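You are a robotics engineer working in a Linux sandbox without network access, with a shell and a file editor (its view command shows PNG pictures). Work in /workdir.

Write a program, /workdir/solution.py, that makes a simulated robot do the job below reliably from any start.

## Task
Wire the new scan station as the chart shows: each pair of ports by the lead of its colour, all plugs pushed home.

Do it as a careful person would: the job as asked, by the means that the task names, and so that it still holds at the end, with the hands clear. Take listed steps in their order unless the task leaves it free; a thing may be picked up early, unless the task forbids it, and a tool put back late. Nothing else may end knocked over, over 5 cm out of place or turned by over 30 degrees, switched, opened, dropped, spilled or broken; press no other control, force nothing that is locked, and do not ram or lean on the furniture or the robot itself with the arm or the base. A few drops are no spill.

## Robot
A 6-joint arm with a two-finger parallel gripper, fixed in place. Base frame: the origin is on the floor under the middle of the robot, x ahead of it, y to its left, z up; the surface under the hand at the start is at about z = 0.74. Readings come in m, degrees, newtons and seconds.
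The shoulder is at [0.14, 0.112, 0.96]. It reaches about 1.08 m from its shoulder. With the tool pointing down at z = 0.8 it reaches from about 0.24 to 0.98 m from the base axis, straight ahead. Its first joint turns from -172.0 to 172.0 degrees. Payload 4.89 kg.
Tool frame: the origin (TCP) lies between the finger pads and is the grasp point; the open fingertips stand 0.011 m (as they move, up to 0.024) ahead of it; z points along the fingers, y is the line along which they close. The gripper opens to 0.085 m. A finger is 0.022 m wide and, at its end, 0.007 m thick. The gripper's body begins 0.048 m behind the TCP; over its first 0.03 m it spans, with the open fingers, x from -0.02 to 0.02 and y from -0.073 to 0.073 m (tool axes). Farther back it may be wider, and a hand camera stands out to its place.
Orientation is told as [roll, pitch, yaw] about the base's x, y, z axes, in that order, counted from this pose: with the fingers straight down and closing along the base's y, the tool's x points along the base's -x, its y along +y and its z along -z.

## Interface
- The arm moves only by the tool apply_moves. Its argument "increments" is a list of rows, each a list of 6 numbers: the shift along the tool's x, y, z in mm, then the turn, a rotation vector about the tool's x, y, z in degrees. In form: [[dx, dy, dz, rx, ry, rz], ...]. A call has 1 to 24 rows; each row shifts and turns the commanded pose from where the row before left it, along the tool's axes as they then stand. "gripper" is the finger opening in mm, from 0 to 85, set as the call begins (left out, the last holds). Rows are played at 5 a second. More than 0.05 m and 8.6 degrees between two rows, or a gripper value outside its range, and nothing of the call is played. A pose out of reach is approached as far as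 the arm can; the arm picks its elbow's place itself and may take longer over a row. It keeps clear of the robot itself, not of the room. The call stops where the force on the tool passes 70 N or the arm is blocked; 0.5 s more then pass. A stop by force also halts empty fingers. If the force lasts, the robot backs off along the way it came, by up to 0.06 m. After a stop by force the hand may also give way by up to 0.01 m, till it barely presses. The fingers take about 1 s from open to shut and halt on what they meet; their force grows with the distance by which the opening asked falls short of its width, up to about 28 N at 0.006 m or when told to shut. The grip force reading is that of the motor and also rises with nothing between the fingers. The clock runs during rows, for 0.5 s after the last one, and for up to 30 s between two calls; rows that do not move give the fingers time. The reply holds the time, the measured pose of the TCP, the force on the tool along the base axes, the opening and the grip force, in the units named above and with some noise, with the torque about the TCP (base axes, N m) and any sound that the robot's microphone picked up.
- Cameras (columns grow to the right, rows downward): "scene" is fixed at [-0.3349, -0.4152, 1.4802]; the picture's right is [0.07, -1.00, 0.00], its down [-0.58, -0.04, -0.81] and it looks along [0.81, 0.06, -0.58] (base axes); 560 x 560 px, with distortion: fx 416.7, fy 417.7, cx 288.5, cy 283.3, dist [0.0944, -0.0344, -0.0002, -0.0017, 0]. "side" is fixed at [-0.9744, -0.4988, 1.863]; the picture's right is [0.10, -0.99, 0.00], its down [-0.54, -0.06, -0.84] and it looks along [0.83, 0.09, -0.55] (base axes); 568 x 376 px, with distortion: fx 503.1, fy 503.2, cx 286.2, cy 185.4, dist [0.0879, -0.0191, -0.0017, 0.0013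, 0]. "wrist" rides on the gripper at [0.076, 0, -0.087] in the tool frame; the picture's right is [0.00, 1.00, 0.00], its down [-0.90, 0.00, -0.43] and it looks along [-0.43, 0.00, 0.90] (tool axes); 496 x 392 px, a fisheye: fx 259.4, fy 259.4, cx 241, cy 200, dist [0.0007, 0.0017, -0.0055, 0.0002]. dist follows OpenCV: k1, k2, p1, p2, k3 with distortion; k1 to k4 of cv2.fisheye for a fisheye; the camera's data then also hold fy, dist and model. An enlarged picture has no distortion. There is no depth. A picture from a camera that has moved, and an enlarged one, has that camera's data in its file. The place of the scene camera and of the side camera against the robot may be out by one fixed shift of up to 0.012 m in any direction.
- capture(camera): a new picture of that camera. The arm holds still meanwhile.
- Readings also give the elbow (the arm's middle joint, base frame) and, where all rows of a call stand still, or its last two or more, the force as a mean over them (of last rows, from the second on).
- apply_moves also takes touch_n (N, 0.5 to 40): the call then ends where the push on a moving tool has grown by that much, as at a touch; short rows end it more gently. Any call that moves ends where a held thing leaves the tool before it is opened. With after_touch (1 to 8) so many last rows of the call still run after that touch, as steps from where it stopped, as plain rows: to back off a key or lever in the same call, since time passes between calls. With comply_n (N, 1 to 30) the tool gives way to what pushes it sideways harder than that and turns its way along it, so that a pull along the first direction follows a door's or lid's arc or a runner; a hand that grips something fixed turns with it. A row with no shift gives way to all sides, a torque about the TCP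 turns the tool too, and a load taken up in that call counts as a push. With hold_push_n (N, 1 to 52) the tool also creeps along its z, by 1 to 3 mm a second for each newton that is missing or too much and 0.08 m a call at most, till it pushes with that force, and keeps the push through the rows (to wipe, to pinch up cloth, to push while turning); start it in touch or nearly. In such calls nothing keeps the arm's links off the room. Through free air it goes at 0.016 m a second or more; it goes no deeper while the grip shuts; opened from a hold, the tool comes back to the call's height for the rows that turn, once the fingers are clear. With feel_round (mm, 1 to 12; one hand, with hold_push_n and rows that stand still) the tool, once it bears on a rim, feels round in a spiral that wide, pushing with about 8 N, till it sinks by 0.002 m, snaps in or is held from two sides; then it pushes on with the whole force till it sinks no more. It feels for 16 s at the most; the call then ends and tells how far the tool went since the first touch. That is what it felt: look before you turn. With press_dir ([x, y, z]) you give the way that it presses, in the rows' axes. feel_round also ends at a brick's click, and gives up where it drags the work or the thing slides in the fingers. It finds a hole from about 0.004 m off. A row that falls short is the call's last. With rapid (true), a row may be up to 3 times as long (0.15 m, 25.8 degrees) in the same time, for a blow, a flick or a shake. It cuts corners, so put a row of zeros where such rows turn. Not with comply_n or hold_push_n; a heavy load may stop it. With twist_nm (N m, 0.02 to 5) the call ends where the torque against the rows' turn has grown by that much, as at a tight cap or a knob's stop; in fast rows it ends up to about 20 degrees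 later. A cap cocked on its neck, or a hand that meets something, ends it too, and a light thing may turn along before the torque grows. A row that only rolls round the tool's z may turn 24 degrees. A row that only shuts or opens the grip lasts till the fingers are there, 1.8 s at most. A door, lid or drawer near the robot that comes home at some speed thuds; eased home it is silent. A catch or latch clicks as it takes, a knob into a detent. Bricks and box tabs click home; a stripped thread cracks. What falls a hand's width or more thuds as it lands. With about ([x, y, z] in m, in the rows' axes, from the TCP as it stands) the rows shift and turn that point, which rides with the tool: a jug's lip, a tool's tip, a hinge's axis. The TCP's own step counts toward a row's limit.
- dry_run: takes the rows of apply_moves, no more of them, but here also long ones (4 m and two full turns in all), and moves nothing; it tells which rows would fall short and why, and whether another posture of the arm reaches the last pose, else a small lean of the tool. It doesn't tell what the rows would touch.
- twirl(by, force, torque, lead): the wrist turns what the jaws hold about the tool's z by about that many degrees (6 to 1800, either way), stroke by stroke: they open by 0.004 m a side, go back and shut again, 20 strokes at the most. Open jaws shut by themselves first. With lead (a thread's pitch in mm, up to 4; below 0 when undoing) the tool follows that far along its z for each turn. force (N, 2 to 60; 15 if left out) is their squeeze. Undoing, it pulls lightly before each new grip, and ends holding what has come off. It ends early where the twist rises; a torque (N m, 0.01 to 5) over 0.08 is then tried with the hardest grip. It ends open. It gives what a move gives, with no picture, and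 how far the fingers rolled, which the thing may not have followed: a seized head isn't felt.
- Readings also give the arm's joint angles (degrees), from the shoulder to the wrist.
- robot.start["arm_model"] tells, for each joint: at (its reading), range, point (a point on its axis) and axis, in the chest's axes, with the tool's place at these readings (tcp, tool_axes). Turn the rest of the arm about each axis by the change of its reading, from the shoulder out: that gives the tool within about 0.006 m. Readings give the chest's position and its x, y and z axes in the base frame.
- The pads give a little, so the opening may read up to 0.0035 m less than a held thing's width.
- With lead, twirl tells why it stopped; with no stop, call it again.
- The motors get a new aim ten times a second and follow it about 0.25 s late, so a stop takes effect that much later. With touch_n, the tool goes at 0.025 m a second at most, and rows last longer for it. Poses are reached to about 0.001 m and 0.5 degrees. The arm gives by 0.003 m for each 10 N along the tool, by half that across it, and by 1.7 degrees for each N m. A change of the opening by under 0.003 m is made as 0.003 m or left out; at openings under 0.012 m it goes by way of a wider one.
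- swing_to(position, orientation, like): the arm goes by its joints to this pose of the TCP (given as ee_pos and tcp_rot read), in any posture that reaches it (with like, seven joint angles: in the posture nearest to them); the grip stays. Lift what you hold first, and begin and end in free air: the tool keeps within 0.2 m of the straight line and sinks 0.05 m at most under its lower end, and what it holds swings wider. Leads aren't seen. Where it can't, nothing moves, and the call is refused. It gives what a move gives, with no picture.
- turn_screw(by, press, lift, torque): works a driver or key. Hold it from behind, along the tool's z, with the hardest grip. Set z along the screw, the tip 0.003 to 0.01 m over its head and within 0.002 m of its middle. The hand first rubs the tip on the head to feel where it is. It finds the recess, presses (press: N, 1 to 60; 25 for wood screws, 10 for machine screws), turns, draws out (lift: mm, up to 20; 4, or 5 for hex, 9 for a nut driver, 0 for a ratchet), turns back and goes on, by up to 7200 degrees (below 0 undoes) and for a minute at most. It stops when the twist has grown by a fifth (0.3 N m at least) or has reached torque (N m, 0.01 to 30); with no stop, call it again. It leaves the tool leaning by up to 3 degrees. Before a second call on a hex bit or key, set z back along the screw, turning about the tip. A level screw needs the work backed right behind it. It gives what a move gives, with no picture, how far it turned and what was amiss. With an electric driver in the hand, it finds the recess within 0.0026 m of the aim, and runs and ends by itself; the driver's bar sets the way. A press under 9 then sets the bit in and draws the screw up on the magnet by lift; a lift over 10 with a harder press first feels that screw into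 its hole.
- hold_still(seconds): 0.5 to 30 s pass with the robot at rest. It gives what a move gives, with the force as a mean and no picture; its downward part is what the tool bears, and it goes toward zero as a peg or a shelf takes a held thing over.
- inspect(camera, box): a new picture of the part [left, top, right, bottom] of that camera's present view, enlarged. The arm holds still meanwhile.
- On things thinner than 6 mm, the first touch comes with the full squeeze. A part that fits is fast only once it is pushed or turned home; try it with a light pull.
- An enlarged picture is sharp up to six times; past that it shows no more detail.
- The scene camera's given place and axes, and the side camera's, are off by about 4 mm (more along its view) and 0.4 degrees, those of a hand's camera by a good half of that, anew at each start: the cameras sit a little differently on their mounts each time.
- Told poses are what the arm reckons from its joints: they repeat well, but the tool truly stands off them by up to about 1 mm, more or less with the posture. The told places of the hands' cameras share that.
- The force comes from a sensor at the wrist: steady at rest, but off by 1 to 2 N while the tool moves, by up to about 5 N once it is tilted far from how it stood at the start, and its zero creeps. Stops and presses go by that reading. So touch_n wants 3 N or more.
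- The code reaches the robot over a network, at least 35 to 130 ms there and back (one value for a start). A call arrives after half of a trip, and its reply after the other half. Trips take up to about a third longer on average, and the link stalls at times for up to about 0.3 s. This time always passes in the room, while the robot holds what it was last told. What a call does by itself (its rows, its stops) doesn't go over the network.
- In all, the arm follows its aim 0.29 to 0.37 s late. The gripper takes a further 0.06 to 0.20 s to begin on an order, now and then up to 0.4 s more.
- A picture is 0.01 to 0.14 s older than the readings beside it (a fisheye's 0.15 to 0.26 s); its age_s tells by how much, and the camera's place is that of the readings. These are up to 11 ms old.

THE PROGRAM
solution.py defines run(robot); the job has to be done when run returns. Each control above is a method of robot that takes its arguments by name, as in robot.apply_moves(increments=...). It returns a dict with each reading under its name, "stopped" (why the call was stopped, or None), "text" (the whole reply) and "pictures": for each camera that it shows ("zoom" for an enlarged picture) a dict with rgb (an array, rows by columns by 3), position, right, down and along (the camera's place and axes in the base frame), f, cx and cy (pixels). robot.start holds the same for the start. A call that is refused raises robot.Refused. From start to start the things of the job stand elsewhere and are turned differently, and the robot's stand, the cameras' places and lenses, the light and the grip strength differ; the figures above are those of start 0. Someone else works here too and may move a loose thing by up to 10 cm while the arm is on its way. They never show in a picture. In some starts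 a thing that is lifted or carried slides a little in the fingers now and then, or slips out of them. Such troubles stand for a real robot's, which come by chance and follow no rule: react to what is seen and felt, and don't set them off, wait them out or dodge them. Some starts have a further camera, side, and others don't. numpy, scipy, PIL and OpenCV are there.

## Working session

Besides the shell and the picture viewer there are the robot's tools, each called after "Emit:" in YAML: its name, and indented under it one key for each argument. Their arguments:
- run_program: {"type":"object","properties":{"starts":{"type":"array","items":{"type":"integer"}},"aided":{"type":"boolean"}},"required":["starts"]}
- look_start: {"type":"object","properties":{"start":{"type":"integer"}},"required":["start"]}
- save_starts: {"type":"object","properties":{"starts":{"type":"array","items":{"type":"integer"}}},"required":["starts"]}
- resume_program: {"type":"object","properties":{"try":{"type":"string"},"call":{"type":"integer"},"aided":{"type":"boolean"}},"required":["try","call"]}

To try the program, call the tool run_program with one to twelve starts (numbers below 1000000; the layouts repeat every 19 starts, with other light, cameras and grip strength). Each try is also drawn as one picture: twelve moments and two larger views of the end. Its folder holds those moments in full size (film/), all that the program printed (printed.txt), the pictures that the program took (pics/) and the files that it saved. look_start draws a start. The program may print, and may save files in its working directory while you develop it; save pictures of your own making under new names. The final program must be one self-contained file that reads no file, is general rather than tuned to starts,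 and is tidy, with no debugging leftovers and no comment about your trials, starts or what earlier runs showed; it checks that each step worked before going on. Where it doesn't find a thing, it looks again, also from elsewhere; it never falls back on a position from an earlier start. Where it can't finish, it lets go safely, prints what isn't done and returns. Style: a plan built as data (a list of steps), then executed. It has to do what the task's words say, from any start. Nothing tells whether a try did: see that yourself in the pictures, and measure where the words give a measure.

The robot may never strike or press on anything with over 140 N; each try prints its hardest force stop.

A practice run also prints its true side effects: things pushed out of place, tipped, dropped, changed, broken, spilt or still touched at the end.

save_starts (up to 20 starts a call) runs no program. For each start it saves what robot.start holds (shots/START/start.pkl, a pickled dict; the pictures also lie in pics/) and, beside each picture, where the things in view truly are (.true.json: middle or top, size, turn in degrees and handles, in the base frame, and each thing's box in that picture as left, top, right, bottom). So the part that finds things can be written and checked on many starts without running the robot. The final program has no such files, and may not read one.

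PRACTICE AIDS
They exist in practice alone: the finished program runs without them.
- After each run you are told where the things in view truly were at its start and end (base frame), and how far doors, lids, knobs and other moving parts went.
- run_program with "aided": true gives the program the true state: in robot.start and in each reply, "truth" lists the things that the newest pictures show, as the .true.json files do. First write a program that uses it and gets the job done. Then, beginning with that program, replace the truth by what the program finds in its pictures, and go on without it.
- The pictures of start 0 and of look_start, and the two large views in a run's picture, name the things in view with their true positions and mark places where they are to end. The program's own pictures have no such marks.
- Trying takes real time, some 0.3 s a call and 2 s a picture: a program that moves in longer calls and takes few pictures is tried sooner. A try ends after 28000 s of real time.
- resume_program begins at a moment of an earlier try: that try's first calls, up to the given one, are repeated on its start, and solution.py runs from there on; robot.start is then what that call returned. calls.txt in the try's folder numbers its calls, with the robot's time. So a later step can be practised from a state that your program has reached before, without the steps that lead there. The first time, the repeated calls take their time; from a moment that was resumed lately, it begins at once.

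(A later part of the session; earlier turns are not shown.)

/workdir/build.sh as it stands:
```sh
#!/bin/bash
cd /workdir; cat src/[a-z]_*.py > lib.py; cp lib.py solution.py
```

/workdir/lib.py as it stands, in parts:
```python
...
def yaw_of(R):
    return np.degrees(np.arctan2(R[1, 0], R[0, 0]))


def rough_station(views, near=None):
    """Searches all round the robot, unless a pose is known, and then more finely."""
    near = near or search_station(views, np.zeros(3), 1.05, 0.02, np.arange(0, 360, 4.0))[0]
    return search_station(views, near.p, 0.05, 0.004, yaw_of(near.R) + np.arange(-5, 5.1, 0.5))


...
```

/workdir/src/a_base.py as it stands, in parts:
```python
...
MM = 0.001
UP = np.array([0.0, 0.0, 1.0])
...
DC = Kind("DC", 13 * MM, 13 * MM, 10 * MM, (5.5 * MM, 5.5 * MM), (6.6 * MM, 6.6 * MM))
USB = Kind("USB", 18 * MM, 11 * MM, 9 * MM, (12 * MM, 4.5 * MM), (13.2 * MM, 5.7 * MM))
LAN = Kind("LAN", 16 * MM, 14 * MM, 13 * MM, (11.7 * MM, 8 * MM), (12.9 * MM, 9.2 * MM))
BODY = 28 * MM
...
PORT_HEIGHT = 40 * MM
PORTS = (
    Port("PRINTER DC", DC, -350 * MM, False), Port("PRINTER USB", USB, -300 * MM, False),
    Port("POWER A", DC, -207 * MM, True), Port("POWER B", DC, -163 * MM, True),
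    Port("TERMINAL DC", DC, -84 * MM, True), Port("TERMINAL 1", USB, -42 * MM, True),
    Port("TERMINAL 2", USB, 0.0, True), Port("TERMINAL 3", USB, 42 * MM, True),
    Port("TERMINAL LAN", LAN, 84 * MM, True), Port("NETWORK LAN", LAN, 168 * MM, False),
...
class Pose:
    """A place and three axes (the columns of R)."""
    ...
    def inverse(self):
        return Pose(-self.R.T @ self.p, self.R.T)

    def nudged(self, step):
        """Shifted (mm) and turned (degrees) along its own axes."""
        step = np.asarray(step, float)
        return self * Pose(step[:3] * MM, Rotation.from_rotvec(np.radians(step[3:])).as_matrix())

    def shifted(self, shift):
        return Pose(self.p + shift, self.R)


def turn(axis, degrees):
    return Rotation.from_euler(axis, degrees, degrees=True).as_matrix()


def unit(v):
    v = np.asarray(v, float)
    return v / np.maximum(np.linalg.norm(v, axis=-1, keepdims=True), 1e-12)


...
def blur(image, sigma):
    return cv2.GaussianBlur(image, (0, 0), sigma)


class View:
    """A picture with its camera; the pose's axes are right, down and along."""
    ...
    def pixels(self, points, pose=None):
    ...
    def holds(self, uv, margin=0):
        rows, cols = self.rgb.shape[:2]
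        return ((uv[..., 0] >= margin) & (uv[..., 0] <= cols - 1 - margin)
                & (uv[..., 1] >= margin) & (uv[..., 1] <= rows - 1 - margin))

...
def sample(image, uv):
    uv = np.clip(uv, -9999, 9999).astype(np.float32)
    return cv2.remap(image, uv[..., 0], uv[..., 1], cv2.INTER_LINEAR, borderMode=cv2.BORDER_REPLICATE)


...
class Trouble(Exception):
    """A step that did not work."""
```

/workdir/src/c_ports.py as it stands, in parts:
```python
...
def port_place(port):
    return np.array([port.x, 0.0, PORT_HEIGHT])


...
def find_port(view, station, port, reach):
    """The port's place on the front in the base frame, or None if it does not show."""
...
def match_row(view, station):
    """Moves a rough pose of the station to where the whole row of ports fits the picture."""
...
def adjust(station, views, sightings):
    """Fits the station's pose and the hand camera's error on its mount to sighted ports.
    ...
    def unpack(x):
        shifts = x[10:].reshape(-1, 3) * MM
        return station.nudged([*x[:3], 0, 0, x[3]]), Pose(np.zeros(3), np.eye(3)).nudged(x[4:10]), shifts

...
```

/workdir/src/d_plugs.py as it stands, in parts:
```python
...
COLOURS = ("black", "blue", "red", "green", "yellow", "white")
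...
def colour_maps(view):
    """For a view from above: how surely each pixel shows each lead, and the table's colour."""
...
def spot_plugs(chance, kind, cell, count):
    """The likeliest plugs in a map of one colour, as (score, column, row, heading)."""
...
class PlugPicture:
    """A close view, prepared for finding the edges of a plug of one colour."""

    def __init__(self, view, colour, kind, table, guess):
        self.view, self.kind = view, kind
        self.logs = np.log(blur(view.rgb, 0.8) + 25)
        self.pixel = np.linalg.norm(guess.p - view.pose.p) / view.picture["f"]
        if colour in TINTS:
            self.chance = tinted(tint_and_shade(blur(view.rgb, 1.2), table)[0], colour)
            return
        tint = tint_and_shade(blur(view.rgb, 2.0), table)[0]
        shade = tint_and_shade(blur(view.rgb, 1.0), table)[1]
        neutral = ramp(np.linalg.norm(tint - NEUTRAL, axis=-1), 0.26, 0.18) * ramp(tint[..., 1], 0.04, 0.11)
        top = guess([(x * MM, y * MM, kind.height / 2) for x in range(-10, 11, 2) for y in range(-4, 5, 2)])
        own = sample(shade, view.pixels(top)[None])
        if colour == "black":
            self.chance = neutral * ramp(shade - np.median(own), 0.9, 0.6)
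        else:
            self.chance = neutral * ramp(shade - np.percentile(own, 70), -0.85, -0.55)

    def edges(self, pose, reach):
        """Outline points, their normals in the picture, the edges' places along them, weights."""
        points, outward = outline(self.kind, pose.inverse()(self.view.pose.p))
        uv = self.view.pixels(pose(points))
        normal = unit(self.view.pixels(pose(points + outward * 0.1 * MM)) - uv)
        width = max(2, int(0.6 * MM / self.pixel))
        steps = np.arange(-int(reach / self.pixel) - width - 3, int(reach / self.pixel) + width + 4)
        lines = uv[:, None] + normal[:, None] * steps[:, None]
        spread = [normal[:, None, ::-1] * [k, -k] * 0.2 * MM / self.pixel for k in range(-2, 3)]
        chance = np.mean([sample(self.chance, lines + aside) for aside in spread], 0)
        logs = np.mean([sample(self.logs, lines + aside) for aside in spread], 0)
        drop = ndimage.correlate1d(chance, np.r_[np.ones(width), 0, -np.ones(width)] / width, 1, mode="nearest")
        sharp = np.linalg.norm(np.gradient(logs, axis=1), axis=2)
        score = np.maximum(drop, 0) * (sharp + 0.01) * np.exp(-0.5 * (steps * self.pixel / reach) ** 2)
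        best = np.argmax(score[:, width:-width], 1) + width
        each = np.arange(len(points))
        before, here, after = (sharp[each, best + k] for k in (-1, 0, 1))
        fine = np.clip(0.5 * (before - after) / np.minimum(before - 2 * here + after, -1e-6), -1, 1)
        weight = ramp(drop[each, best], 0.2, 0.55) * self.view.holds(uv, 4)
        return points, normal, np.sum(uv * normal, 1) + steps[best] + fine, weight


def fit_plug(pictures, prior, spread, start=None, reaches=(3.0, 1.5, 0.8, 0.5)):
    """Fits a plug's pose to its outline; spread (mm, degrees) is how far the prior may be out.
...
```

View /workdir/tmp/a.png

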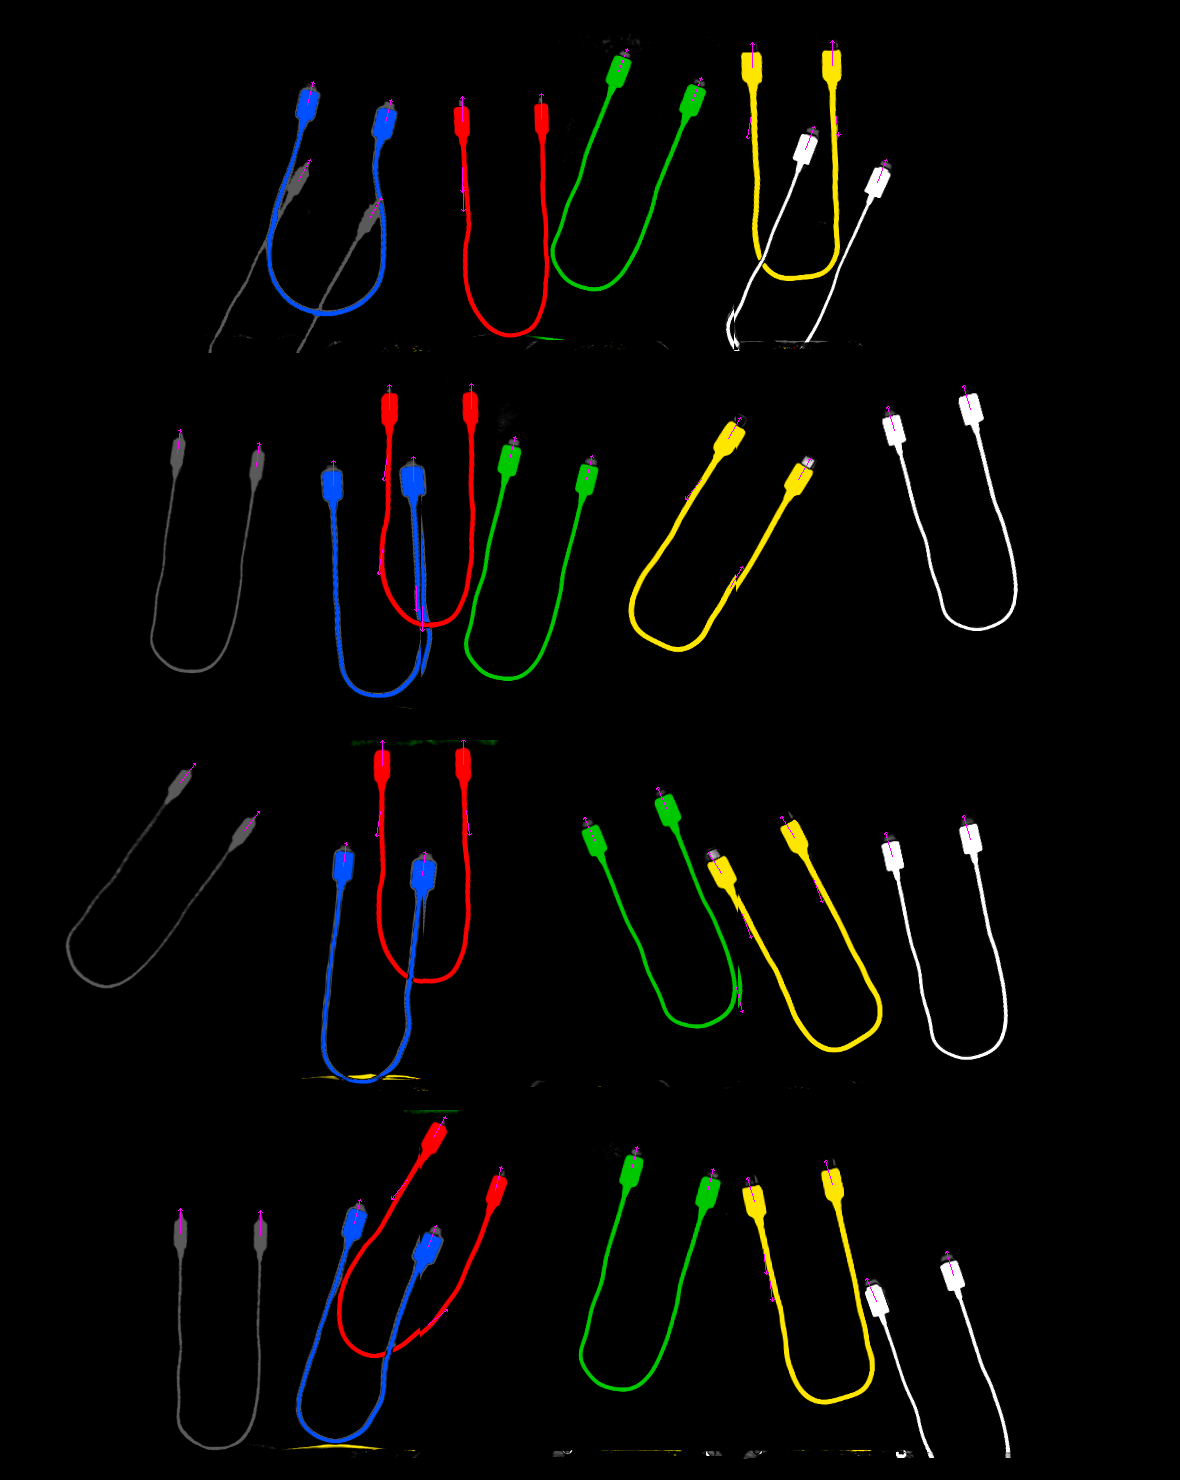

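```bash
cd /workdir && cat > src/f_hand.py <<'EOF'

# ----------------------------------------------------------------------------- the hand

DOWN = np.diag([-1.0, 1.0, -1.0])
STILL = [0.0] * 6
FAST, CARRY, CAREFUL = 45 * MM, 22 * MM, 8 * MM
FINGERTIP = 24 * MM


def hand_axes(heading, tilt):
    """Fingers down, the camera behind them, leaning so that they point ahead by tilt (degrees)."""
    return turn("z", heading) @ turn("y", -tilt) @ DOWN


class Hand:
    """The arm, its gripper and its camera, driven by poses in a working frame."""

    def __init__(self, robot):
        self.robot = robot
        self.base, self.fix = HERE, HERE
        self.snapped = False
        self.take(robot.start)
        self.lens = View(robot.start["pictures"]["wrist"])
        self.mount = self.pose.inverse() * self.lens.pose
        chest = Pose(np.array(robot.start["chest position"]), np.array(robot.start["chest axes"]).T)
        self.shoulder = chest(robot.start["arm_model"]["point"][0])

    def work_in(self, frame):
        """Makes a frame, given in the present working frame, the working frame."""
        self.base = frame.inverse() * self.base
        self.pose = frame.inverse() * self.pose

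    def take(self, reply):
        axes = Rotation.from_euler("xyz", reply["tcp_rot"], degrees=True).as_matrix() @ DOWN
        self.pose = self.base * Pose(np.array(reply["ee_pos"], float), axes)
        self.force = self.base.R @ reply["ft_force"]
        self.opening = reply["gripper_width"]
        self.stopped = reply["stopped"]
        if any(line.startswith("heard") and ("snap" in line or "click" in line)
               for line in reply["text"].splitlines()):
            self.snapped = True

    @property
    def camera(self):
        return self.pose * self.mount * self.fix

    def slack(self, pose):
        """How much farther the arm could stretch with the tool at this pose."""
        wrist = pose([0, 0, -0.242]) - self.base(self.shoulder)
        return 0.817 - np.hypot(np.sqrt(max(wrist[:2] @ wrist[:2] - 0.13 ** 2, 0)) - 0.1, wrist[2])

    def within_reach(self, pose):
        """The pose, drawn toward the robot as far as the arm needs."""
        inward = unit((self.base(self.shoulder) - pose.p) * [1, 1, 0])
        return pose.shifted(inward * max(0, 1.1 * (0.02 - self.slack(pose))))

    def rows(self, path, step):
        """Rows that lead along straight lines through the poses of the path."""
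        rows, at = [], self.pose
        for goal in path:
            spin = Rotation.from_matrix(at.R.T @ goal.R).as_rotvec()
            shift = goal.p - at.p
            count = int(max(np.linalg.norm(shift) / step, np.degrees(np.linalg.norm(spin)) / 7)) + 1
            for k in range(count):
                axes = at.R @ Rotation.from_rotvec(spin * k / count).as_matrix()
                rows.append([float(v) / count for v in (*(axes.T @ shift / MM), *np.degrees(spin))])
            at = goal
        return rows

    def play(self, rows, **options):
        """Plays the rows and tells whether they ran to their end."""
        for first in range(0, len(rows), 24):
            self.take(self.robot.apply_moves(increments=rows[first:first + 24], **options))
            if self.stopped:
                return False
        return True

    def go(self, *path, step=FAST, within=4 * MM, opening=None):
        """Moves through free air and checks that the hand got there."""
        options = {} if opening is None else {"gripper": float(opening / MM)}
        for _ in range(3):
            if not self.play(self.rows(path, step) + [STILL] * 2, **options):
                raise Trouble(f"a move was stopped: {self.stopped}")
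            miss = np.linalg.norm(self.pose.p - path[-1].p)
            if miss <= within:
                return
            path, step = path[-1:], min(step, CARRY)
        if miss > within + 3 * MM:
            raise Trouble("a pose is out of reach")

    def shift(self, shift, step, **options):
        """Shifts the commanded pose, also under load; tells whether it ran to its end."""
        return self.play(self.rows([self.pose.shifted(shift)], step) + [STILL] * 2, **options)

    def grip(self, opening):
        self.play([STILL] * 4, gripper=float(opening / MM))

    def view(self, picture):
        view = View(picture)
        return view.at(self.base * view.pose * self.fix)

    def picture(self):
        return self.view(self.robot.capture(camera="wrist")["pictures"]["wrist"])

    def zoom(self, point, radius):
        """An enlarged picture of what lies within the radius of a point."""
        rows, cols = self.lens.rgb.shape[:2]
        angle = np.arctan2(radius, np.linalg.norm(point - self.camera.p))
        half = np.clip(self.lens.picture["f"] * angle, 41, rows / 2 - 1)
        u, v = np.clip(self.lens.pixels(point, self.camera), half, [cols - half, rows - half])
        box = [int(value) for value in (u - half, v - half, u + half, v + half)]
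        return self.view(self.robot.inspect(camera="wrist", box=box)["pictures"]["zoom"])

    def facing(self, point, axes, distance, below=0.0):
        """The pose from which the camera sees the point that many degrees below its middle."""
        mount = self.mount * self.fix
        sight = axes @ mount.R @ turn("x", -below)[:, 2]
        return self.within_reach(Pose(point - sight * distance - axes @ mount.p, axes))
EOF
python3 - <<'EOF'
import re
s=open('/workdir/src/a_base.py').read()
s=s.replace('''def turn(axis, degrees):''','''HERE = Pose(np.zeros(3), np.eye(3))


def turn(axis, degrees):''')
open('/workdir/src/a_base.py','w').write(s)
s=open('/workdir/src/c_ports.py').read()
s=s.replace("Pose(np.zeros(3), np.eye(3)).nudged(x[4:10])","HERE.nudged(x[4:10])")
open('/workdir/src/c_ports.py','w').write(s)
s=open('/workdir/src/d_plugs.py').read()
s=s.replace('''    def __init__(self, view, colour, kind, table, guess):
        self.view, self.kind = view, kind
''','''    def __init__(self, view, colour, kind, table, guess, held=False):
        self.view, self.kind, self.held = view, kind, held
''')
s=s.replace('''        uv = self.view.pixels(pose(points))
        normal =''','''        if self.held:
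            free = (abs(outward[:, 1]) < 0.7) | (points[:, 0] < -BODY / 2)
            points, outward = points[free], outward[free]
        uv = self.view.pixels(pose(points))
        normal =''')
open('/workdir/src/d_plugs.py','w').write(s)
EOF
cat > src/e_table.py <<'EOF'

# ------------------------------------------------------------------- the map of the table

def plug_at(port, standoff=None):
    """The pose of a plug that is home in a port, or whose tip stands off from it by so much."""
    back = 0.0 if standoff is None else port.kind.tip + standoff
    return Pose(port_place(port) - [0, BODY / 2 + back, 0], turn("z", 90))


def box_corners(low, high):
    return np.array(list(itertools.product(*zip(low, high))))


class TableMap:
    """The leads' colours laid onto the table in front of the devices, from views from above."""
    CORNER = np.array([-0.62, -0.342, 0.009])
    SHAPE = (340, 1300)

    def __init__(self, views, plugged):
        self.maps = np.zeros((*self.SHAPE, len(COLOURS)), np.float32)
        rows, cols = np.indices(self.SHAPE)
        nearest, tables = np.full(self.SHAPE, np.inf), []
        for view in views:
            maps, table = colour_maps(view)
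            tables.append(np.median(table.reshape(-1, 3), 0))
            for port in plugged:
                half = np.array([BODY, port.kind.width, port.kind.height]) / 2 + 3 * MM
                corners = view.pixels(plug_at(port)(box_corners(-half, half)))
                mask = np.zeros(maps.shape[:2], np.uint8)
                cv2.fillConvexPoly(mask, cv2.convexHull(np.clip(corners, -9999, 9999).astype(np.int32)), 1)
                maps[mask > 0] = 0
            uv = view.pixels(self.CORNER + np.dstack([cols, rows, 0 * rows]) * MM)
            col, row = self.cell(view.pose.p)
            distance = np.where(view.holds(uv), np.hypot(cols - col, rows - row), np.inf)
            take, nearest = distance < nearest, np.minimum(distance, nearest)
            self.maps[take] = np.dstack([sample(maps[..., k], uv) for k in range(len(COLOURS))])[take]
        self.seen = np.isfinite(nearest)
        self.table = np.median(tables, 0)

    def cell(self, points):
        return (np.asarray(points)[..., :2] - self.CORNER[:2]) / MM

    def of(self, colour):
        return np.ascontiguousarray(self.maps[..., COLOURS.index(colour)])

    def plugs(self, colour, kind, count):
        """The poses of up to so many plugs of a colour, the likeliest first."""
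        chance = self.of(colour)
        rows, cols = np.nonzero(cv2.blur(chance, (9, 9)) > 0.7)
        if not len(rows):
            return []
        top, left = max(rows.min() - 50, 0), max(cols.min() - 50, 0)
        spots = spot_plugs(chance[top:rows.max() + 50, left:cols.max() + 50], kind, MM, count)
        dbg(" spots", colour, [round(float(s[0]), 2) for s in spots])
        return [Pose(np.array([*(self.CORNER[:2] + np.array([col + left, row + top]) * MM), kind.height / 2]),
                     turn("z", heading)) for score, col, row, heading in spots if score > 0.6]
EOF
cat > src/m_main.py <<'EOF'

# ------------------------------------------------------------------------------ the job

@dataclass(frozen=True)
class Lead:
    colour: str
    ports: tuple

    @property
    def kind(self):
        return self.ports[0].kind


AHEAD = 90.0
TILT = 12.0
CARRY_HEIGHT = 72 * MM
CLEAR_HEIGHT = 0.16
STIFFNESS = 2.2 / MM
ON_TABLE = np.array([4, 4, 1.5, 6, 6, 8.0])
IN_HAND = np.array([1.5, 0.4, 0.8, 0.7, 2.5, 0.7])


class Job:
    def __init__(self, robot):
        self.robot = robot
        self.hand = Hand(robot)
        self.plugged = {}

    def find_station(self):
        hand = self.hand
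        station, _ = rough_station([View(picture) for picture in self.robot.start["pictures"].values()])
        hand.work_in(station)
        hand.go(hand.facing([0, -0.02, 0], hand_axes(AHEAD, 0), 0.55), opening=0.085)
        view = hand.picture()
        hand.work_in(hand.base * rough_station([view.at(hand.base.inverse() * view.pose)], station)[0])
        middle = np.array([0, 0, PORT_HEIGHT])
        hand.go(hand.facing(middle, hand_axes(AHEAD, 25), 0.3))
        hand.work_in(match_row(hand.zoom(middle, 0.15), HERE))

    def measure_ports(self):
        hand = self.hand
        views, sightings = [], []
        for x, swing, tilt in [(-0.11, 0, 20), (-0.25, 30, 15), (-0.285, 0, 20), (-0.15, -30, 40),
                               (0.084, 0, 20), (0.15, 30, 40), (0.27, 0, 20), (0.22, -30, 15)]:
            aim = np.array([x, 0, PORT_HEIGHT])
            hand.go(hand.facing(aim, hand_axes(AHEAD + swing, tilt), 0.26))
            view = hand.zoom(aim, 0.125)
            found = {port: find_port(view, HERE, port, 7 * MM) for port in PORTS}
            views.append(view)
            sightings.append({port: view.pixels(place) for port, place in found.items() if place is not None})
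        station, hand.fix, _ = adjust(HERE, views, sightings)
        hand.work_in(station)
        dbg("station", hand.base.inverse().p / MM, yaw_of(hand.base.inverse().R), "fix", hand.fix.p / MM, [len(s) for s in sightings])

    def travel(self, goal, **options):
        """Goes to a pose by way of a height at which the hand is clear of everything."""
        hand = self.hand
        height = max(CLEAR_HEIGHT, min(hand.pose.p[2], goal.p[2]))
        ways = [hand.within_reach(pose.shifted(UP * (height - pose.p[2])))
                for pose in (hand.pose, goal) if pose.p[2] < height - 0.01]
        hand.go(*ways, goal, **options)

    def survey(self):
        views = []
        for x in sorted((0.33, 0.02, -0.3), reverse=self.hand.pose.p[0] > 0):
            aim = np.array([x, -0.15, 0])
            self.travel(self.hand.facing(aim, hand_axes(AHEAD, 0), 0.45, -22))
            views.append(self.hand.zoom(aim, 0.2))
        return TableMap(views, self.plugged)

    def examine(self, lead, near):
        hand = self.hand
        aim = np.array([near[0], min(near[1], -0.06), 0])
        self.travel(hand.facing(aim, hand_axes(AHEAD, 0), 0.3, -20))
        view = hand.zoom(aim, 0.11)
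        local = TableMap([view], self.plugged)
        plugs = local.plugs(lead.colour, lead.kind, 2)
        if not plugs:
            raise Trouble(f"the {lead.colour} plug is not where it was")
        guess = min(plugs, key=lambda plug: np.linalg.norm(plug.p - near))
        above = PlugPicture(view, lead.colour, lead.kind, local.table, guess)
        plug, support = fit_plug([above], guess, ON_TABLE)
        dbg(" above", plug.p / MM, ANG(plug.R), np.array(support), "moved", (plug.p - near) / MM); SHOW(above, plug)
        self.table = local.table
        return plug, above

    def grip_pose(self, plug, kind):
        axes = hand_axes(yaw_of(plug.R), TILT + np.degrees(np.arcsin(plug.R[2, 0])))
        tip = plug([-2.5 * MM, 0, 3.4 * MM - kind.height / 2])
        tip[2] = max(tip[2], 3.4 * MM)
        return Pose(tip - axes[:, 2] * FINGERTIP, axes)

    def pick(self, lead, near):
        hand, kind = self.hand, lead.kind
        plug, above = self.examine(lead, near)
        self.travel(self.grip_pose(plug, kind).nudged([0, 0, -48, 0, 0, 0]), opening=kind.width + 8 * MM)
        close = PlugPicture(hand.zoom(plug.p, 0.036), lead.colour, kind, self.table, plug)
        plug, support = fit_plug([above, close], plug, ON_TABLE)
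        dbg(" close", plug.p / MM, ANG(plug.R), np.array(support)); SHOW(close, plug)
        if support[1] < 0.3:
            raise Trouble(f"the {lead.colour} plug does not show clearly")
        grip = self.grip_pose(plug, kind)
        hand.go(grip.nudged([0, 0, -16, 0, 0, 0]), step=CARRY, within=1 * MM)
        free = hand.force
        landed = hand.play(hand.rows([grip], 4 * MM) + [STILL] * 2, touch_n=6)
        dbg(" landed", landed, (hand.pose.p - grip.p) / MM, hand.force - free)
        if np.linalg.norm(hand.pose.p - grip.p) > 2.5 * MM:
            raise Trouble("a finger landed on something")
        hand.grip(0)
        held = hand.pose.inverse() * plug
        dbg(" grip", hand.opening / MM, held.p / MM)
        if abs(hand.opening - kind.width) > 1.5 * MM:
            raise Trouble("the fingers do not hold the plug alone")
        ahead = unit(held.R[:, 0] * [1, 0, 1])
        return Pose(held.p * [1, 0, 1], np.array([ahead, [0, -1, 0], np.cross(ahead, [0, -1, 0])]).T)

    def measure_held(self, lead, held):
        hand = self.hand
        guess = hand.pose * held
        view = hand.zoom(guess([4 * MM, 0, 0]), 0.03)
        picture = PlugPicture(view, lead.colour, lead.kind, self.table, guess, held=True)
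        plug, support = fit_plug([picture], guess, IN_HAND)
        change = guess.inverse() * plug
        dbg(" held", change.p / MM, ANG(change.R), np.array(support), "tip", (plug([BODY / 2 + lead.kind.tip, 0, 0]) - guess([BODY / 2 + lead.kind.tip, 0, 0])) / MM); SHOW(picture, plug)
        return hand.pose.inverse() * plug, view

    def insert(self, lead, port, held):
        hand, kind = self.hand, lead.kind
        hand.go(hand.pose.shifted(UP * (CARRY_HEIGHT - (hand.pose * held).p[2])), step=CARRY)
        held, _ = self.measure_held(lead, held)
        ready = plug_at(port, 16 * MM) * held.inverse()
        hand.go(ready.shifted([0, -20 * MM, CARRY_HEIGHT - PORT_HEIGHT]), ready, step=CARRY)
        tip = np.array([BODY / 2 + kind.tip, 0, 0])
        for attempt in range(3):
            held, view = self.measure_held(lead, held)
            seen = find_port(view, HERE, port, 2.5 * MM)
            offset = np.zeros(3) if seen is None else seen - port_place(port)
            dbg(" port", seen is not None, offset / MM)
            hand.go(plug_at(port, 3 * MM).shifted(offset) * held.inverse(), step=CAREFUL, within=0.35 * MM)
            free, hand.snapped = hand.force, False
            dbg(" at", ((hand.pose * held)(tip) - port_place(port) - offset) / MM)
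            hand.shift([0, 8 * MM, 0], 2 * MM)
            depth = (hand.pose * held)(tip)[1]
            dbg(" push", ((hand.pose * held)(tip) - port_place(port) - offset) / MM, hand.force - free, hand.snapped)
            if depth > 1.5 * MM:
                for _ in range(8):
                    push = (free - hand.force)[1]
                    if push > 27:
                        break
                    hand.shift([0, min(5 * MM, (32 - push) / STIFFNESS), 0], 2 * MM)
                    dbg(" push", ((hand.pose * held)(tip) - port_place(port) - offset) / MM, hand.force - free, hand.snapped)
            for _ in range(3):
                push = (free - hand.force)[1]
                if push < 3:
                    break
                hand.shift([0, -(push - 1) / STIFFNESS, 0], 4 * MM)
                dbg(" ease", ((hand.pose * held)(tip) - port_place(port) - offset) / MM, hand.force - free)
            if hand.snapped:
                self.plugged[port] = lead.colour
                return
            hand.go(plug_at(port, 16 * MM) * held.inverse(), step=CAREFUL)
        raise Trouble(f"the {lead.colour} plug does not go into {port.name}")

    def let_go(self, kind):
        self.hand.grip(kind.width + 10 * MM)
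        self.hand.go(self.hand.pose.nudged([0, 0, -30, 0, 0, 0]), step=CARRY)


def run(robot):
    job = Job(robot)
    job.find_station()
    job.measure_ports()
    P = {port.name: port for port in PORTS}
    leads = [Lead(c, (P[a], P[b])) for c, a, b in [("red", "POWER B", "TERMINAL DC"), ("yellow", "TERMINAL LAN", "NETWORK LAN"), ("black", "PRINTER DC", "POWER A"),
             ("green", "TERMINAL 3", "SCANNER USB"), ("blue", "PRINTER USB", "TERMINAL 1"), ("white", "TERMINAL 2", "SCALE USB")]]
    for lead in leads:
        for attempt in range(3):
            ports = [port for port in lead.ports if port not in job.plugged]
            if not ports:
                break
            table = job.survey()
            plugs = sorted(table.plugs(lead.colour, lead.kind, len(ports)), key=lambda plug: plug.p[0])
            pairs = sorted(zip(plugs, ports), key=lambda pair: np.linalg.norm(pair[0].p - port_place(pair[1])))
            try:
                for plug, port in pairs:
                    dbg("==", lead.colour, port.name, plug.p / MM, yaw_of(plug.R))
                    try:
                        job.insert(lead, port, job.pick(lead, plug.p))
                    finally:
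                        job.let_go(lead.kind)
            except Trouble as trouble:
                dbg("TROUBLE", trouble)
    job.survey()
    print("plugged", len(job.plugged), [p.name for p in PORTS if p not in job.plugged])
EOF
cat > src/z_debug.py <<'EOF'


# DEV-ONLY recorder
import json as _json, time as _time, traceback as _tb
_SHOWN = []
class _Rec:
    def __init__(s, robot):
        s.robot = robot; s.start = robot.start; s.Refused = robot.Refused; s.log = [("start", {}, s.strip(robot.start))]; s.last = robot.start; s.npic = 0
    def strip(s, r):
        r = dict(r)
        if r.get("pictures"): r["pictures"] = {c: {k: v for k, v in p.items() if k != "rgb"} for c, p in r["pictures"].items()}
        return r
    def __getattr__(s, name):
        def call(**kw):
            r = getattr(s.robot, name)(**kw); s.log.append((name, kw, s.strip(r))); s.last = r
            if r.get("pictures"): s.npic += 1
            return r
        return call
_run = run
def run(robot):
    global REC
    REC = _Rec(robot)
    try:
        _run(REC)
    finally:
        if not getattr(robot, "offline", False):
            with open("log.json", "w") as f: _json.dump(REC.log, f, default=lambda o: np.asarray(o).tolist())
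            for k in range(0, len(_SHOWN), 30):
                ims = _SHOWN[k:k + 30]; ims = ims + [0 * ims[0]] * (-len(ims) % 6)
                cv2.imwrite(f"fits{k // 30}.png", np.vstack([np.hstack(ims[i:i + 6]) for i in range(0, len(ims), 6)])[..., ::-1])
def dbg(*a):
    with np.printoptions(suppress=True, linewidth=200):
        print(f"[c{len(REC.log) - 1} t{REC.last.get('time', 0):.0f}]", *[np.round(x, 2) if isinstance(x, (np.ndarray, float, np.floating)) else x for x in a])
def ANG(R):
    return np.round(Rotation.from_matrix(R).as_euler('ZYX', degrees=True), 1)
def SHOW(P, pose):
    v = P.view; im = np.clip(255 * (v.rgb * 1.4 / 255) ** 0.75, 0, 255).astype(np.uint8).copy()
    pts, n, pl, w = P.edges(pose, 0.5 * MM); uv = v.pixels(pose(pts)); gap = (np.sum(uv * n, 1) - pl) * P.pixel
    c = v.pixels(pose.p); r = 0.032 / P.pixel; s = 150 / r
    im = cv2.warpAffine(im, np.array([[s, 0, 150 - s * c[0]], [0, s, 150 - s * c[1]]]), (300, 300), flags=cv2.INTER_CUBIC)
    to = lambda q: np.clip((q - c) * s + 150, -999, 999)
    for q, ww, g in zip(to(uv), w, gap): cv2.circle(im, (int(q[0] * 16), int(q[1] * 16)), 14, (0, 255, 255) if ww > 0.5 and abs(g) < .2 * MM + P.pixel else (255, 0, 255), -1, cv2.LINE_AA, 4)
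    k = P.kind; tip = [(BODY / 2 + k.tip, a * k.tip_size[0] / 2, b * k.tip_size[1] / 2) for a, b in ((1, 1), (1, -1), (-1, -1), (-1, 1))]
    cv2.polylines(im, [(to(v.pixels(pose(tip))) * 16).astype(np.int32)], True, (255, 128, 0), 1, cv2.LINE_AA, 4)
    cv2.putText(im, f"c{len(REC.log) - 1}", (3, 14), 0, 0.5, (255, 0, 255), 1)
    _SHOWN.append(im)
EOF
./build.sh && python3 -c "import lib"
```

```text
(no output)
```

Emit:
run_program:
  starts: [0]

```text
start 0: the program ran to its end; ended at 569 s after 353 calls; force stops 4, the hardest at 72 N; side effects: none; picture: runs/006_start0/film.png
truly, at the start (base frame, m): black lead middle [0.766, 0.007, 0.743]; black plug middle [0.89, -0.04, 0.746], turned -128.0 degrees; black plug middle [0.841, -0.103, 0.746], turned -128.0 degrees; blue lead middle [0.649, -0.04, 0.742]; blue plug middle [0.726, -0.149, 0.745], turned -162.0 degrees; blue plug middle [0.65, -0.173, 0.745], turned -162.0 degrees; red lead middle [0.467, -0.255, 0.745]; red plug middle [0.591, -0.331, 0.746], turned -129.0 degrees; red plug middle [0.514, -0.364, 0.746], turned -130.0 degrees; green lead middle [0.42, -0.225, 0.742]; green plug middle [0.551, -0.25, 0.745], turned -119.0 degrees; green plug middle [0.514, -0.321, 0.745], turned -118.0 degrees; yellow lead middle [0.374, -0.353, 0.743]; yellow plug middle [0.453, -0.458, 0.747], turned -159.0 degrees; yellow plug middle [0.382, -0.491, 0.747], turned -162.0 degrees; white lead middle [0.186, -0.532, 0.742]
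truly, at the end (base frame, m): black lead middle [0.766, -0.001, 0.743]; black plug middle [0.855, -0.09, 0.746], turned -150.0 degrees; black plug middle [0.841, -0.103, 0.746], turned -128.0 degrees; blue lead middle [0.691, -0.036, 0.744]; blue plug middle [0.829, -0.119, 0.745], turned -136.0 degrees; blue plug middle [0.65, -0.174, 0.745], turned -166.0 degrees; red lead middle [0.507, -0.242, 0.745]; red plug middle [0.677, -0.27, 0.746], turned -119.0 degrees; red plug middle [0.485, -0.397, 0.747], turned -154.0 degrees; green lead middle [0.472, -0.237, 0.742]; green plug middle [0.619, -0.307, 0.745], turned -124.0 degrees; green plug middle [0.493, -0.345, 0.745], turned -129.0 degrees; yellow lead middle [0.387, -0.352, 0.743]; yellow plug middle [0.502, -0.442, 0.747], turned -144.0 degrees; yellow plug middle [0.382, -0.491, 0.747], turned -168.0 degrees; white lead middle [0.196, -0.544, 0.744]
  0.49 -0.4 ]
[c277 t447]  grip 18.0 [-2.71 -0.26 23.72]
[c279 t0]  held [ 1.09  0.56 -0.15] [-0.6 -2.3 -0.1] [0.99] tip [ 0.61  0.97 -0.72]
[c283 t456] TROUBLE a move was stopped: stopped in row 13: the arm was blocked (forearm on something outside); the commanded pose is now the measured one
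[c289 t0]  spots blue [0.95, 0.94]
[c289 t0] == blue PRINTER USB [-331.   -44.     5.5] 90.0
[c291 t0]  spots blue [0.7]
[c291 t0]  above [-331.32  -42.92    3.49] [89.3 -3.6  0.6] [1.] moved [-0.32  1.08 -2.01]
[c293 t0]  close [-331.4   -43.06    4.33] [89.3 -4.3  0.7] [1.   0.71]
[c295 t476]  landed False [ 0.03 -3.79 12.47] [0.14 0.   0.4 ]
[c297 t479] TROUBLE a finger landed on something
[c303 t0]  spots white [0.91, 0.9]
[c303 t0] == white SCALE USB [462.  -82.    5.5] 82.5
[c305 t0]  spots white [0.91, 0.9]
[c305 t0]  above [461.67 -80.72   2.87] [86.3 -3.3  0.9] [0.96] moved [-0.33  1.28 -2.63]
[c307 t0]  close [461.67 -80.45   3.99] [ 86.5 -11.    0.2] [0.97 0.62]
[c309 t495]  landed True [ 0.38 -0.23  0.73] [-0.49 -0.07  4.4 ]
[c310 t497]  grip 18.0 [-1.78  0.34 25.26]
[c312 t0]  held [ 0.79  0.49 -0.25] [-0.7  0.3  0.1] [0.44] tip [0.24 0.69 0.49]
[c315 t506] TROUBLE a move was stopped: stopped in row 12: the arm was blocked (forearm on something outside); the commanded pose is now the measured one
[c321 t0]  spots white [0.94, 0.92]
[c321 t0] == white SCALE USB [448.  -74.    5.5] 105.0
[c323 t0]  spots white [0.91, 0.91]
[c323 t0]  above [448.46 -71.93   3.41] [103.1  -1.3   0.4] [0.94] moved [ 0.46  2.07 -2.09]
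[c325 t0]  close [448.39 -71.99   4.73] [102.8  -0.4   0.6] [0.95 0.52]
[c327 t527]  landed True [-0.46 -0.24  0.17] [0.14 0.   0.  ]
[c328 t529]  grip 18.0 [-2.73 -0.51 23.53]
[c330 t0]  held [ 2.68  0.33 -0.89] [-0.4  1.6  0. ] [0.48] tip [-0.44  2.64  1.55]
[c333 t538] TROUBLE a move was stopped: stopped in row 3: the arm was blocked; the commanded pose is now the measured one
[c339 t0]  spots white [0.9, 0.88]
[c339 t0] == white SCALE USB [387.  -79.    5.5] 90.0
[c341 t0]  spots white [0.73, 0.72]
[c341 t0]  above [387.2  -78.74   3.6 ] [86.2 -3.4  0.7] [0.92] moved [ 0.2   0.26 -1.9 ]
[c343 t0]  close [387.19 -78.52   3.88] [86.2 -8.   0.3] [0.95 0.43]
[c345 t558]  landed False [-0.02 -2.84  9.35] [ 0.14 -0.14  0.2 ]
[c347 t560] TROUBLE a finger landed on something
plugged 0 ['PRINTER DC', 'PRINTER USB', 'POWER A', 'POWER B', 'TERMINAL DC', 'TERMINAL 1', 'TERMINAL 2', 'TERMINAL 3', 'TERMINAL LAN', 'NETWORK LAN', 'SCANNER USB', 'SCALE USB']
```

```bash
cd /workdir; ls runs/006_start0; head -90 runs/006_start0/printed.txt; grep -c . runs/006_start0/printed.txt; grep TROUBLE runs/006_start0/printed.txt
```

```text
calls.txt
film
film.png
pics
printed.txt
solution.py
[c20 t0] station [ 624.63 -386.16  739.49] -135.08 fix [ 0.62  0.26 -3.76] [5, 4, 4, 6, 5, 6, 3, 2]
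[c26 t0]  spots red [0.97, 0.95]
[c26 t0] == red POWER B [-14.  -62.    6.5] 97.5
[c28 t0]  spots red [0.95, 0.94]
[c28 t0]  above [-14.26 -61.85   7.17] [96.2 -1.6 -0.3] [1.] moved [-0.26  0.15  0.67]
[c30 t0]  close [-14.31 -61.88   6.42] [96.2  0.4  0.1] [1.   0.99]
[c32 t42]  landed True [-0.2  -0.42 -0.3 ] [0.64 0.07 0.4 ]
[c33 t44]  grip 13.2 [-3.45 -0.26 21.43]
[c35 t0]  held [ 0.27  0.59 -0.11] [-0.5 -0.   0. ] [0.88] tip [0.33 0.31 0.1 ]
[c38 t54] TROUBLE a move was stopped: stopped in row 16: the arm was blocked (hand on something outside); the commanded pose is now the measured one
[c44 t0]  spots red [0.96, 0.91]
[c44 t0] == red POWER B [-149.   -69.     6.5] 127.5
[c46 t0]  spots red [0.93, 0.45]
[c46 t0]  above [-149.62  -67.32    6.56] [124.7  -0.6  -0.2] [1.] moved [-0.62  1.68  0.06]
[c48 t0]  close [-149.62  -67.28    6.14] [124.7  -0.5   0.1] [1. 1.]
[c51 t76]  landed True [0.02 0.13 0.78] [-0.14  0.42  0.1 ]
[c52 t78]  grip 13.2 [-2.73  0.16 22.7 ]
[c54 t0]  held [ 0.32  0.57 -0.03] [-0.6  0.1  0. ] [1.] tip [0.07 0.44 0.07]
[c57 t88] TROUBLE a move was stopped: stopped in row 16: the arm was blocked (forearm on something outside); the commanded pose is now the measured one
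[c63 t0]  spots red [0.95, 0.95]
[c63 t0] == red POWER B [-201.   -83.     6.5] 127.5
[c65 t0]  spots red [0.99, 0.46]
[c65 t0]  above [-201.31  -82.5     7.18] [127.8   3.8  -0.2] [1.] moved [-0.31  0.5   0.68]
[c67 t0]  close [-201.2   -82.82    8.53] [127.5  11.1  -0.9] [1.   0.93]
[c69 t108]  landed True [-0.52  0.17 -0.35] [ 0.49  0.07 -0.3 ]
[c70 t110]  grip 12.7 [-2.65 -0.31 21.13]
[c72 t0]  held [ 0.21  0.66 -0.03] [-0.7 -0.   0. ] [0.92] tip [ 0.16  0.39 -0.01]
[c78 t121] TROUBLE a pose is out of reach
[c84 t0]  spots yellow [0.94, 0.89]
[c84 t0] == yellow TERMINAL LAN [173. -71.   7.] 60.0
[c86 t0]  spots yellow [0.96, 0.95]
[c86 t0]  above [171.94 -69.57   5.46] [64.7 -0.7  1.3] [0.99] moved [-1.06  1.43 -1.54]
[c88 t0]  close [172.01 -69.7    6.48] [64.7 -0.9  1.7] [1.   0.35]
[c90 t140]  landed True [ 0.51  0.39 -0.38] [-0.    0.57 -0.2 ]
[c91 t142]  grip 16.0 [-2.52  0.14 21.15]
[c93 t0]  held [ 0.57  0.26 -0.12] [-0.3 -1.   0. ] [1.] tip [ 0.35  0.47 -0.36]
[c98 t155] TROUBLE a move was stopped: stopped in row 3: the arm was blocked (hand on something outside); the commanded pose is now the measured one
[c104 t0]  spots yellow [0.95, 0.92]
[c104 t0] == yellow TERMINAL LAN [ 70. -35.   7.] 97.5
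[c106 t0]  spots yellow [0.97]
[c106 t0]  above [ 70.93 -33.48   5.  ] [95.7 -4.4  0.2] [0.89] moved [ 0.93  1.52 -2.  ]
[c108 t0]  close [ 70.9  -33.67   6.04] [95.7 -5.3  0.2] [0.93 0.84]
[c110 t175]  landed True [ 0.64 -0.32  0.09] [-0.28 -0.14  0.1 ]
[c111 t177]  grip 16.0 [-2.57 -0.04 22.41]
[c113 t0]  held [ 0.61  0.39 -0.04] [-0.4 -3.2  0.1] [1.] tip [ 0.13  0.72 -1.42]
[c117 t189] TROUBLE a move was stopped: stopped in row 17: the force on the tool passed its limit at 70 N (the readings are from after the stop); the commanded pose is now the measured one
[c123 t0]  spots yellow [0.95, 0.94]
[c123 t0] == yellow TERMINAL LAN [ 26. -46.   7.] 105.0
[c125 t0]  spots yellow [0.97]
[c125 t0]  above [ 25.41 -45.48   5.72] [107.7   1.4  -0.5] [0.89] moved [-0.59  0.52 -1.28]
[c127 t0]  close [ 25.33 -46.06   7.98] [107.7   4.5  -0. ] [0.98 0.95]
[c129 t208]  landed True [ 0.29  0.39 -0.08] [ 0.   -0.28  0.2 ]
[c130 t210]  grip 16.0 [-2.84  0.36 20.9 ]
[c132 t0]  held [ 0.07  0.67 -0.01] [-0.8 -0.2  0.1] [0.99] tip [ 0.27  0.15 -0.09]
[c138 t221] TROUBLE a pose is out of reach
[c145 t0]  spots black [0.91, 0.9]
[c145 t0] == black PRINTER DC [-431.   -57.     6.5] 97.5
[c147 t0]  spots black [0.91, 0.91]
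[c147 t0]  above [-431.33  -56.34    6.22] [96.8 -1.9  0.6] [0.55] moved [-0.33  0.66 -0.28]
[c149 t0]  close [-431.41  -54.73    4.62] [96.8 -2.7  2. ] [0.71 0.43]
[c151 t240]  landed True [-0.12 -0.7   0.2 ] [-0.07 -0.35  0.  ]
[c152 t242]  grip 13.2 [-3.16 -0.31 23.86]
[c154 t0]  held [0.1  0.42 0.01] [-0.6 -0.   0. ] [0.4] tip [ 0.18  0.12 -0.01]
[c157 t250] TROUBLE a move was stopped: stopped in row 12: the arm was blocked (forearm on something outside); the commanded pose is now the measured one
[c163 t0]  spots black [0.91, 0.89]
[c163 t0] == black PRINTER DC [-430.   -52.     6.5] 97.5
[c165 t0]  spots black [0.91, 0.89]
[c165 t0]  above [-429.61  -51.32    6.05] [94.6 -1.5  0.6] [0.81] moved [ 0.39  0.68 -0.45]
[c167 t0]  close [-429.57  -51.02    5.49] [94.6 -5.1  1.5] [0.78 0.46]
[c169 t271]  landed True [ 0.25 -0.3   0.67] [ 0.35 -0.07  0.  ]
[c170 t273]  grip 13.2 [-2.89  0.28 22.77]
[c172 t0]  held [ 0.15  0.44 -0.07] [-0.7 -0.1  0. ] [0.42] tip [0.15 0.16 0.03]
[c180 t285] TROUBLE a pose is out of reach
[c187 t0]  spots black [0.86, 0.85]
[c187 t0] == black PRINTER DC [-369.   -46.     6.5] 75.0
[c189 t0]  spots black [0.56, 0.54]
[c191 t303] TROUBLE the black plug is not where it was
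[c197 t0]  spots green [0.97, 0.9]
[c197 t0] == green TERMINAL 3 [ -40.  -149.     5.5] 105.0
[c199 t0]  spots green [0.89, 0.88]
[c199 t0]  above [ -41.12 -148.03    5.81] [105.1  -1.6   1.8] [1.] moved [-1.12  0.97  0.31]
[c201 t0]  close [ -41.07 -147.91    4.76] [105.3  -0.6   2.8] [1.   0.98]
[c203 t320]  landed True [ 0.45 -0.29 -0.01] [-0.21 -0.5   0.1 ]
[c204 t322]  grip 18.0 [-3.15  0.19 23.27]
[c206 t0]  held [ 0.39  0.49 -0.13] [-0.3 -0.4  0.1] [0.95] tip [ 0.25  0.47 -0.03]
[c209 t331] TROUBLE a move was stopped: stopped in row 16: the force on the tool passed its limit at 72 N (the readings are from after the stop); the commanded pose is now the measured one
[c215 t0]  spots green [0.96, 0.88]
[c215 t0] == green TERMINAL 3 [-47.  -99.    5.5] 105.0
[c217 t0]  spots green [0.83, 0.5]
[c217 t0]  above [-47.03 -98.48   5.59] [106.3  -0.8   2.2] [1.] moved [-0.03  0.52  0.09]
155
[c38 t54] TROUBLE a move was stopped: stopped in row 16: the arm was blocked (hand on something outside); the commanded pose is now the measured one
[c57 t88] TROUBLE a move was stopped: stopped in row 16: the arm was blocked (forearm on something outside); the commanded pose is now the measured one
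[c78 t121] TROUBLE a pose is out of reach
[c98 t155] TROUBLE a move was stopped: stopped in row 3: the arm was blocked (hand on something outside); the commanded pose is now the measured one
[c117 t189] TROUBLE a move was stopped: stopped in row 17: the force on the tool passed its limit at 70 N (the readings are from after the stop); the commanded pose is now the measured one
[c138 t221] TROUBLE a pose is out of reach
[c157 t250] TROUBLE a move was stopped: stopped in row 12: the arm was blocked (forearm on something outside); the commanded pose is now the measured one
[c180 t285] TROUBLE a pose is out of reach
[c191 t303] TROUBLE the black plug is not where it was
[c209 t331] TROUBLE a move was stopped: stopped in row 16: the force on the tool passed its limit at 72 N (the readings are from after the stop); the commanded pose is now the measured one
[c227 t361] TROUBLE a move was stopped: stopped in row 15: the force on the tool passed its limit at 70 N (the readings are from after the stop); the commanded pose is now the measured one
[c245 t393] TROUBLE a move was stopped: stopped in row 16: the force on the tool passed its limit at 71 N (the readings are from after the stop); the commanded pose is now the measured one
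[c264 t425] TROUBLE a move was stopped: stopped in row 13: the arm was blocked (forearm on something outside); the commanded pose is now the measured one
[c283 t456] TROUBLE a move was stopped: stopped in row 13: the arm was blocked (forearm on something outside); the commanded pose is now the measured one
[c297 t479] TROUBLE a finger landed on something
[c315 t506] TROUBLE a move was stopped: stopped in row 12: the arm was blocked (forearm on something outside); the commanded pose is now the measured one
[c333 t538] TROUBLE a move was stopped: stopped in row 3: the arm was blocked; the commanded pose is now the measured one
[c347 t560] TROUBLE a finger landed on something
```

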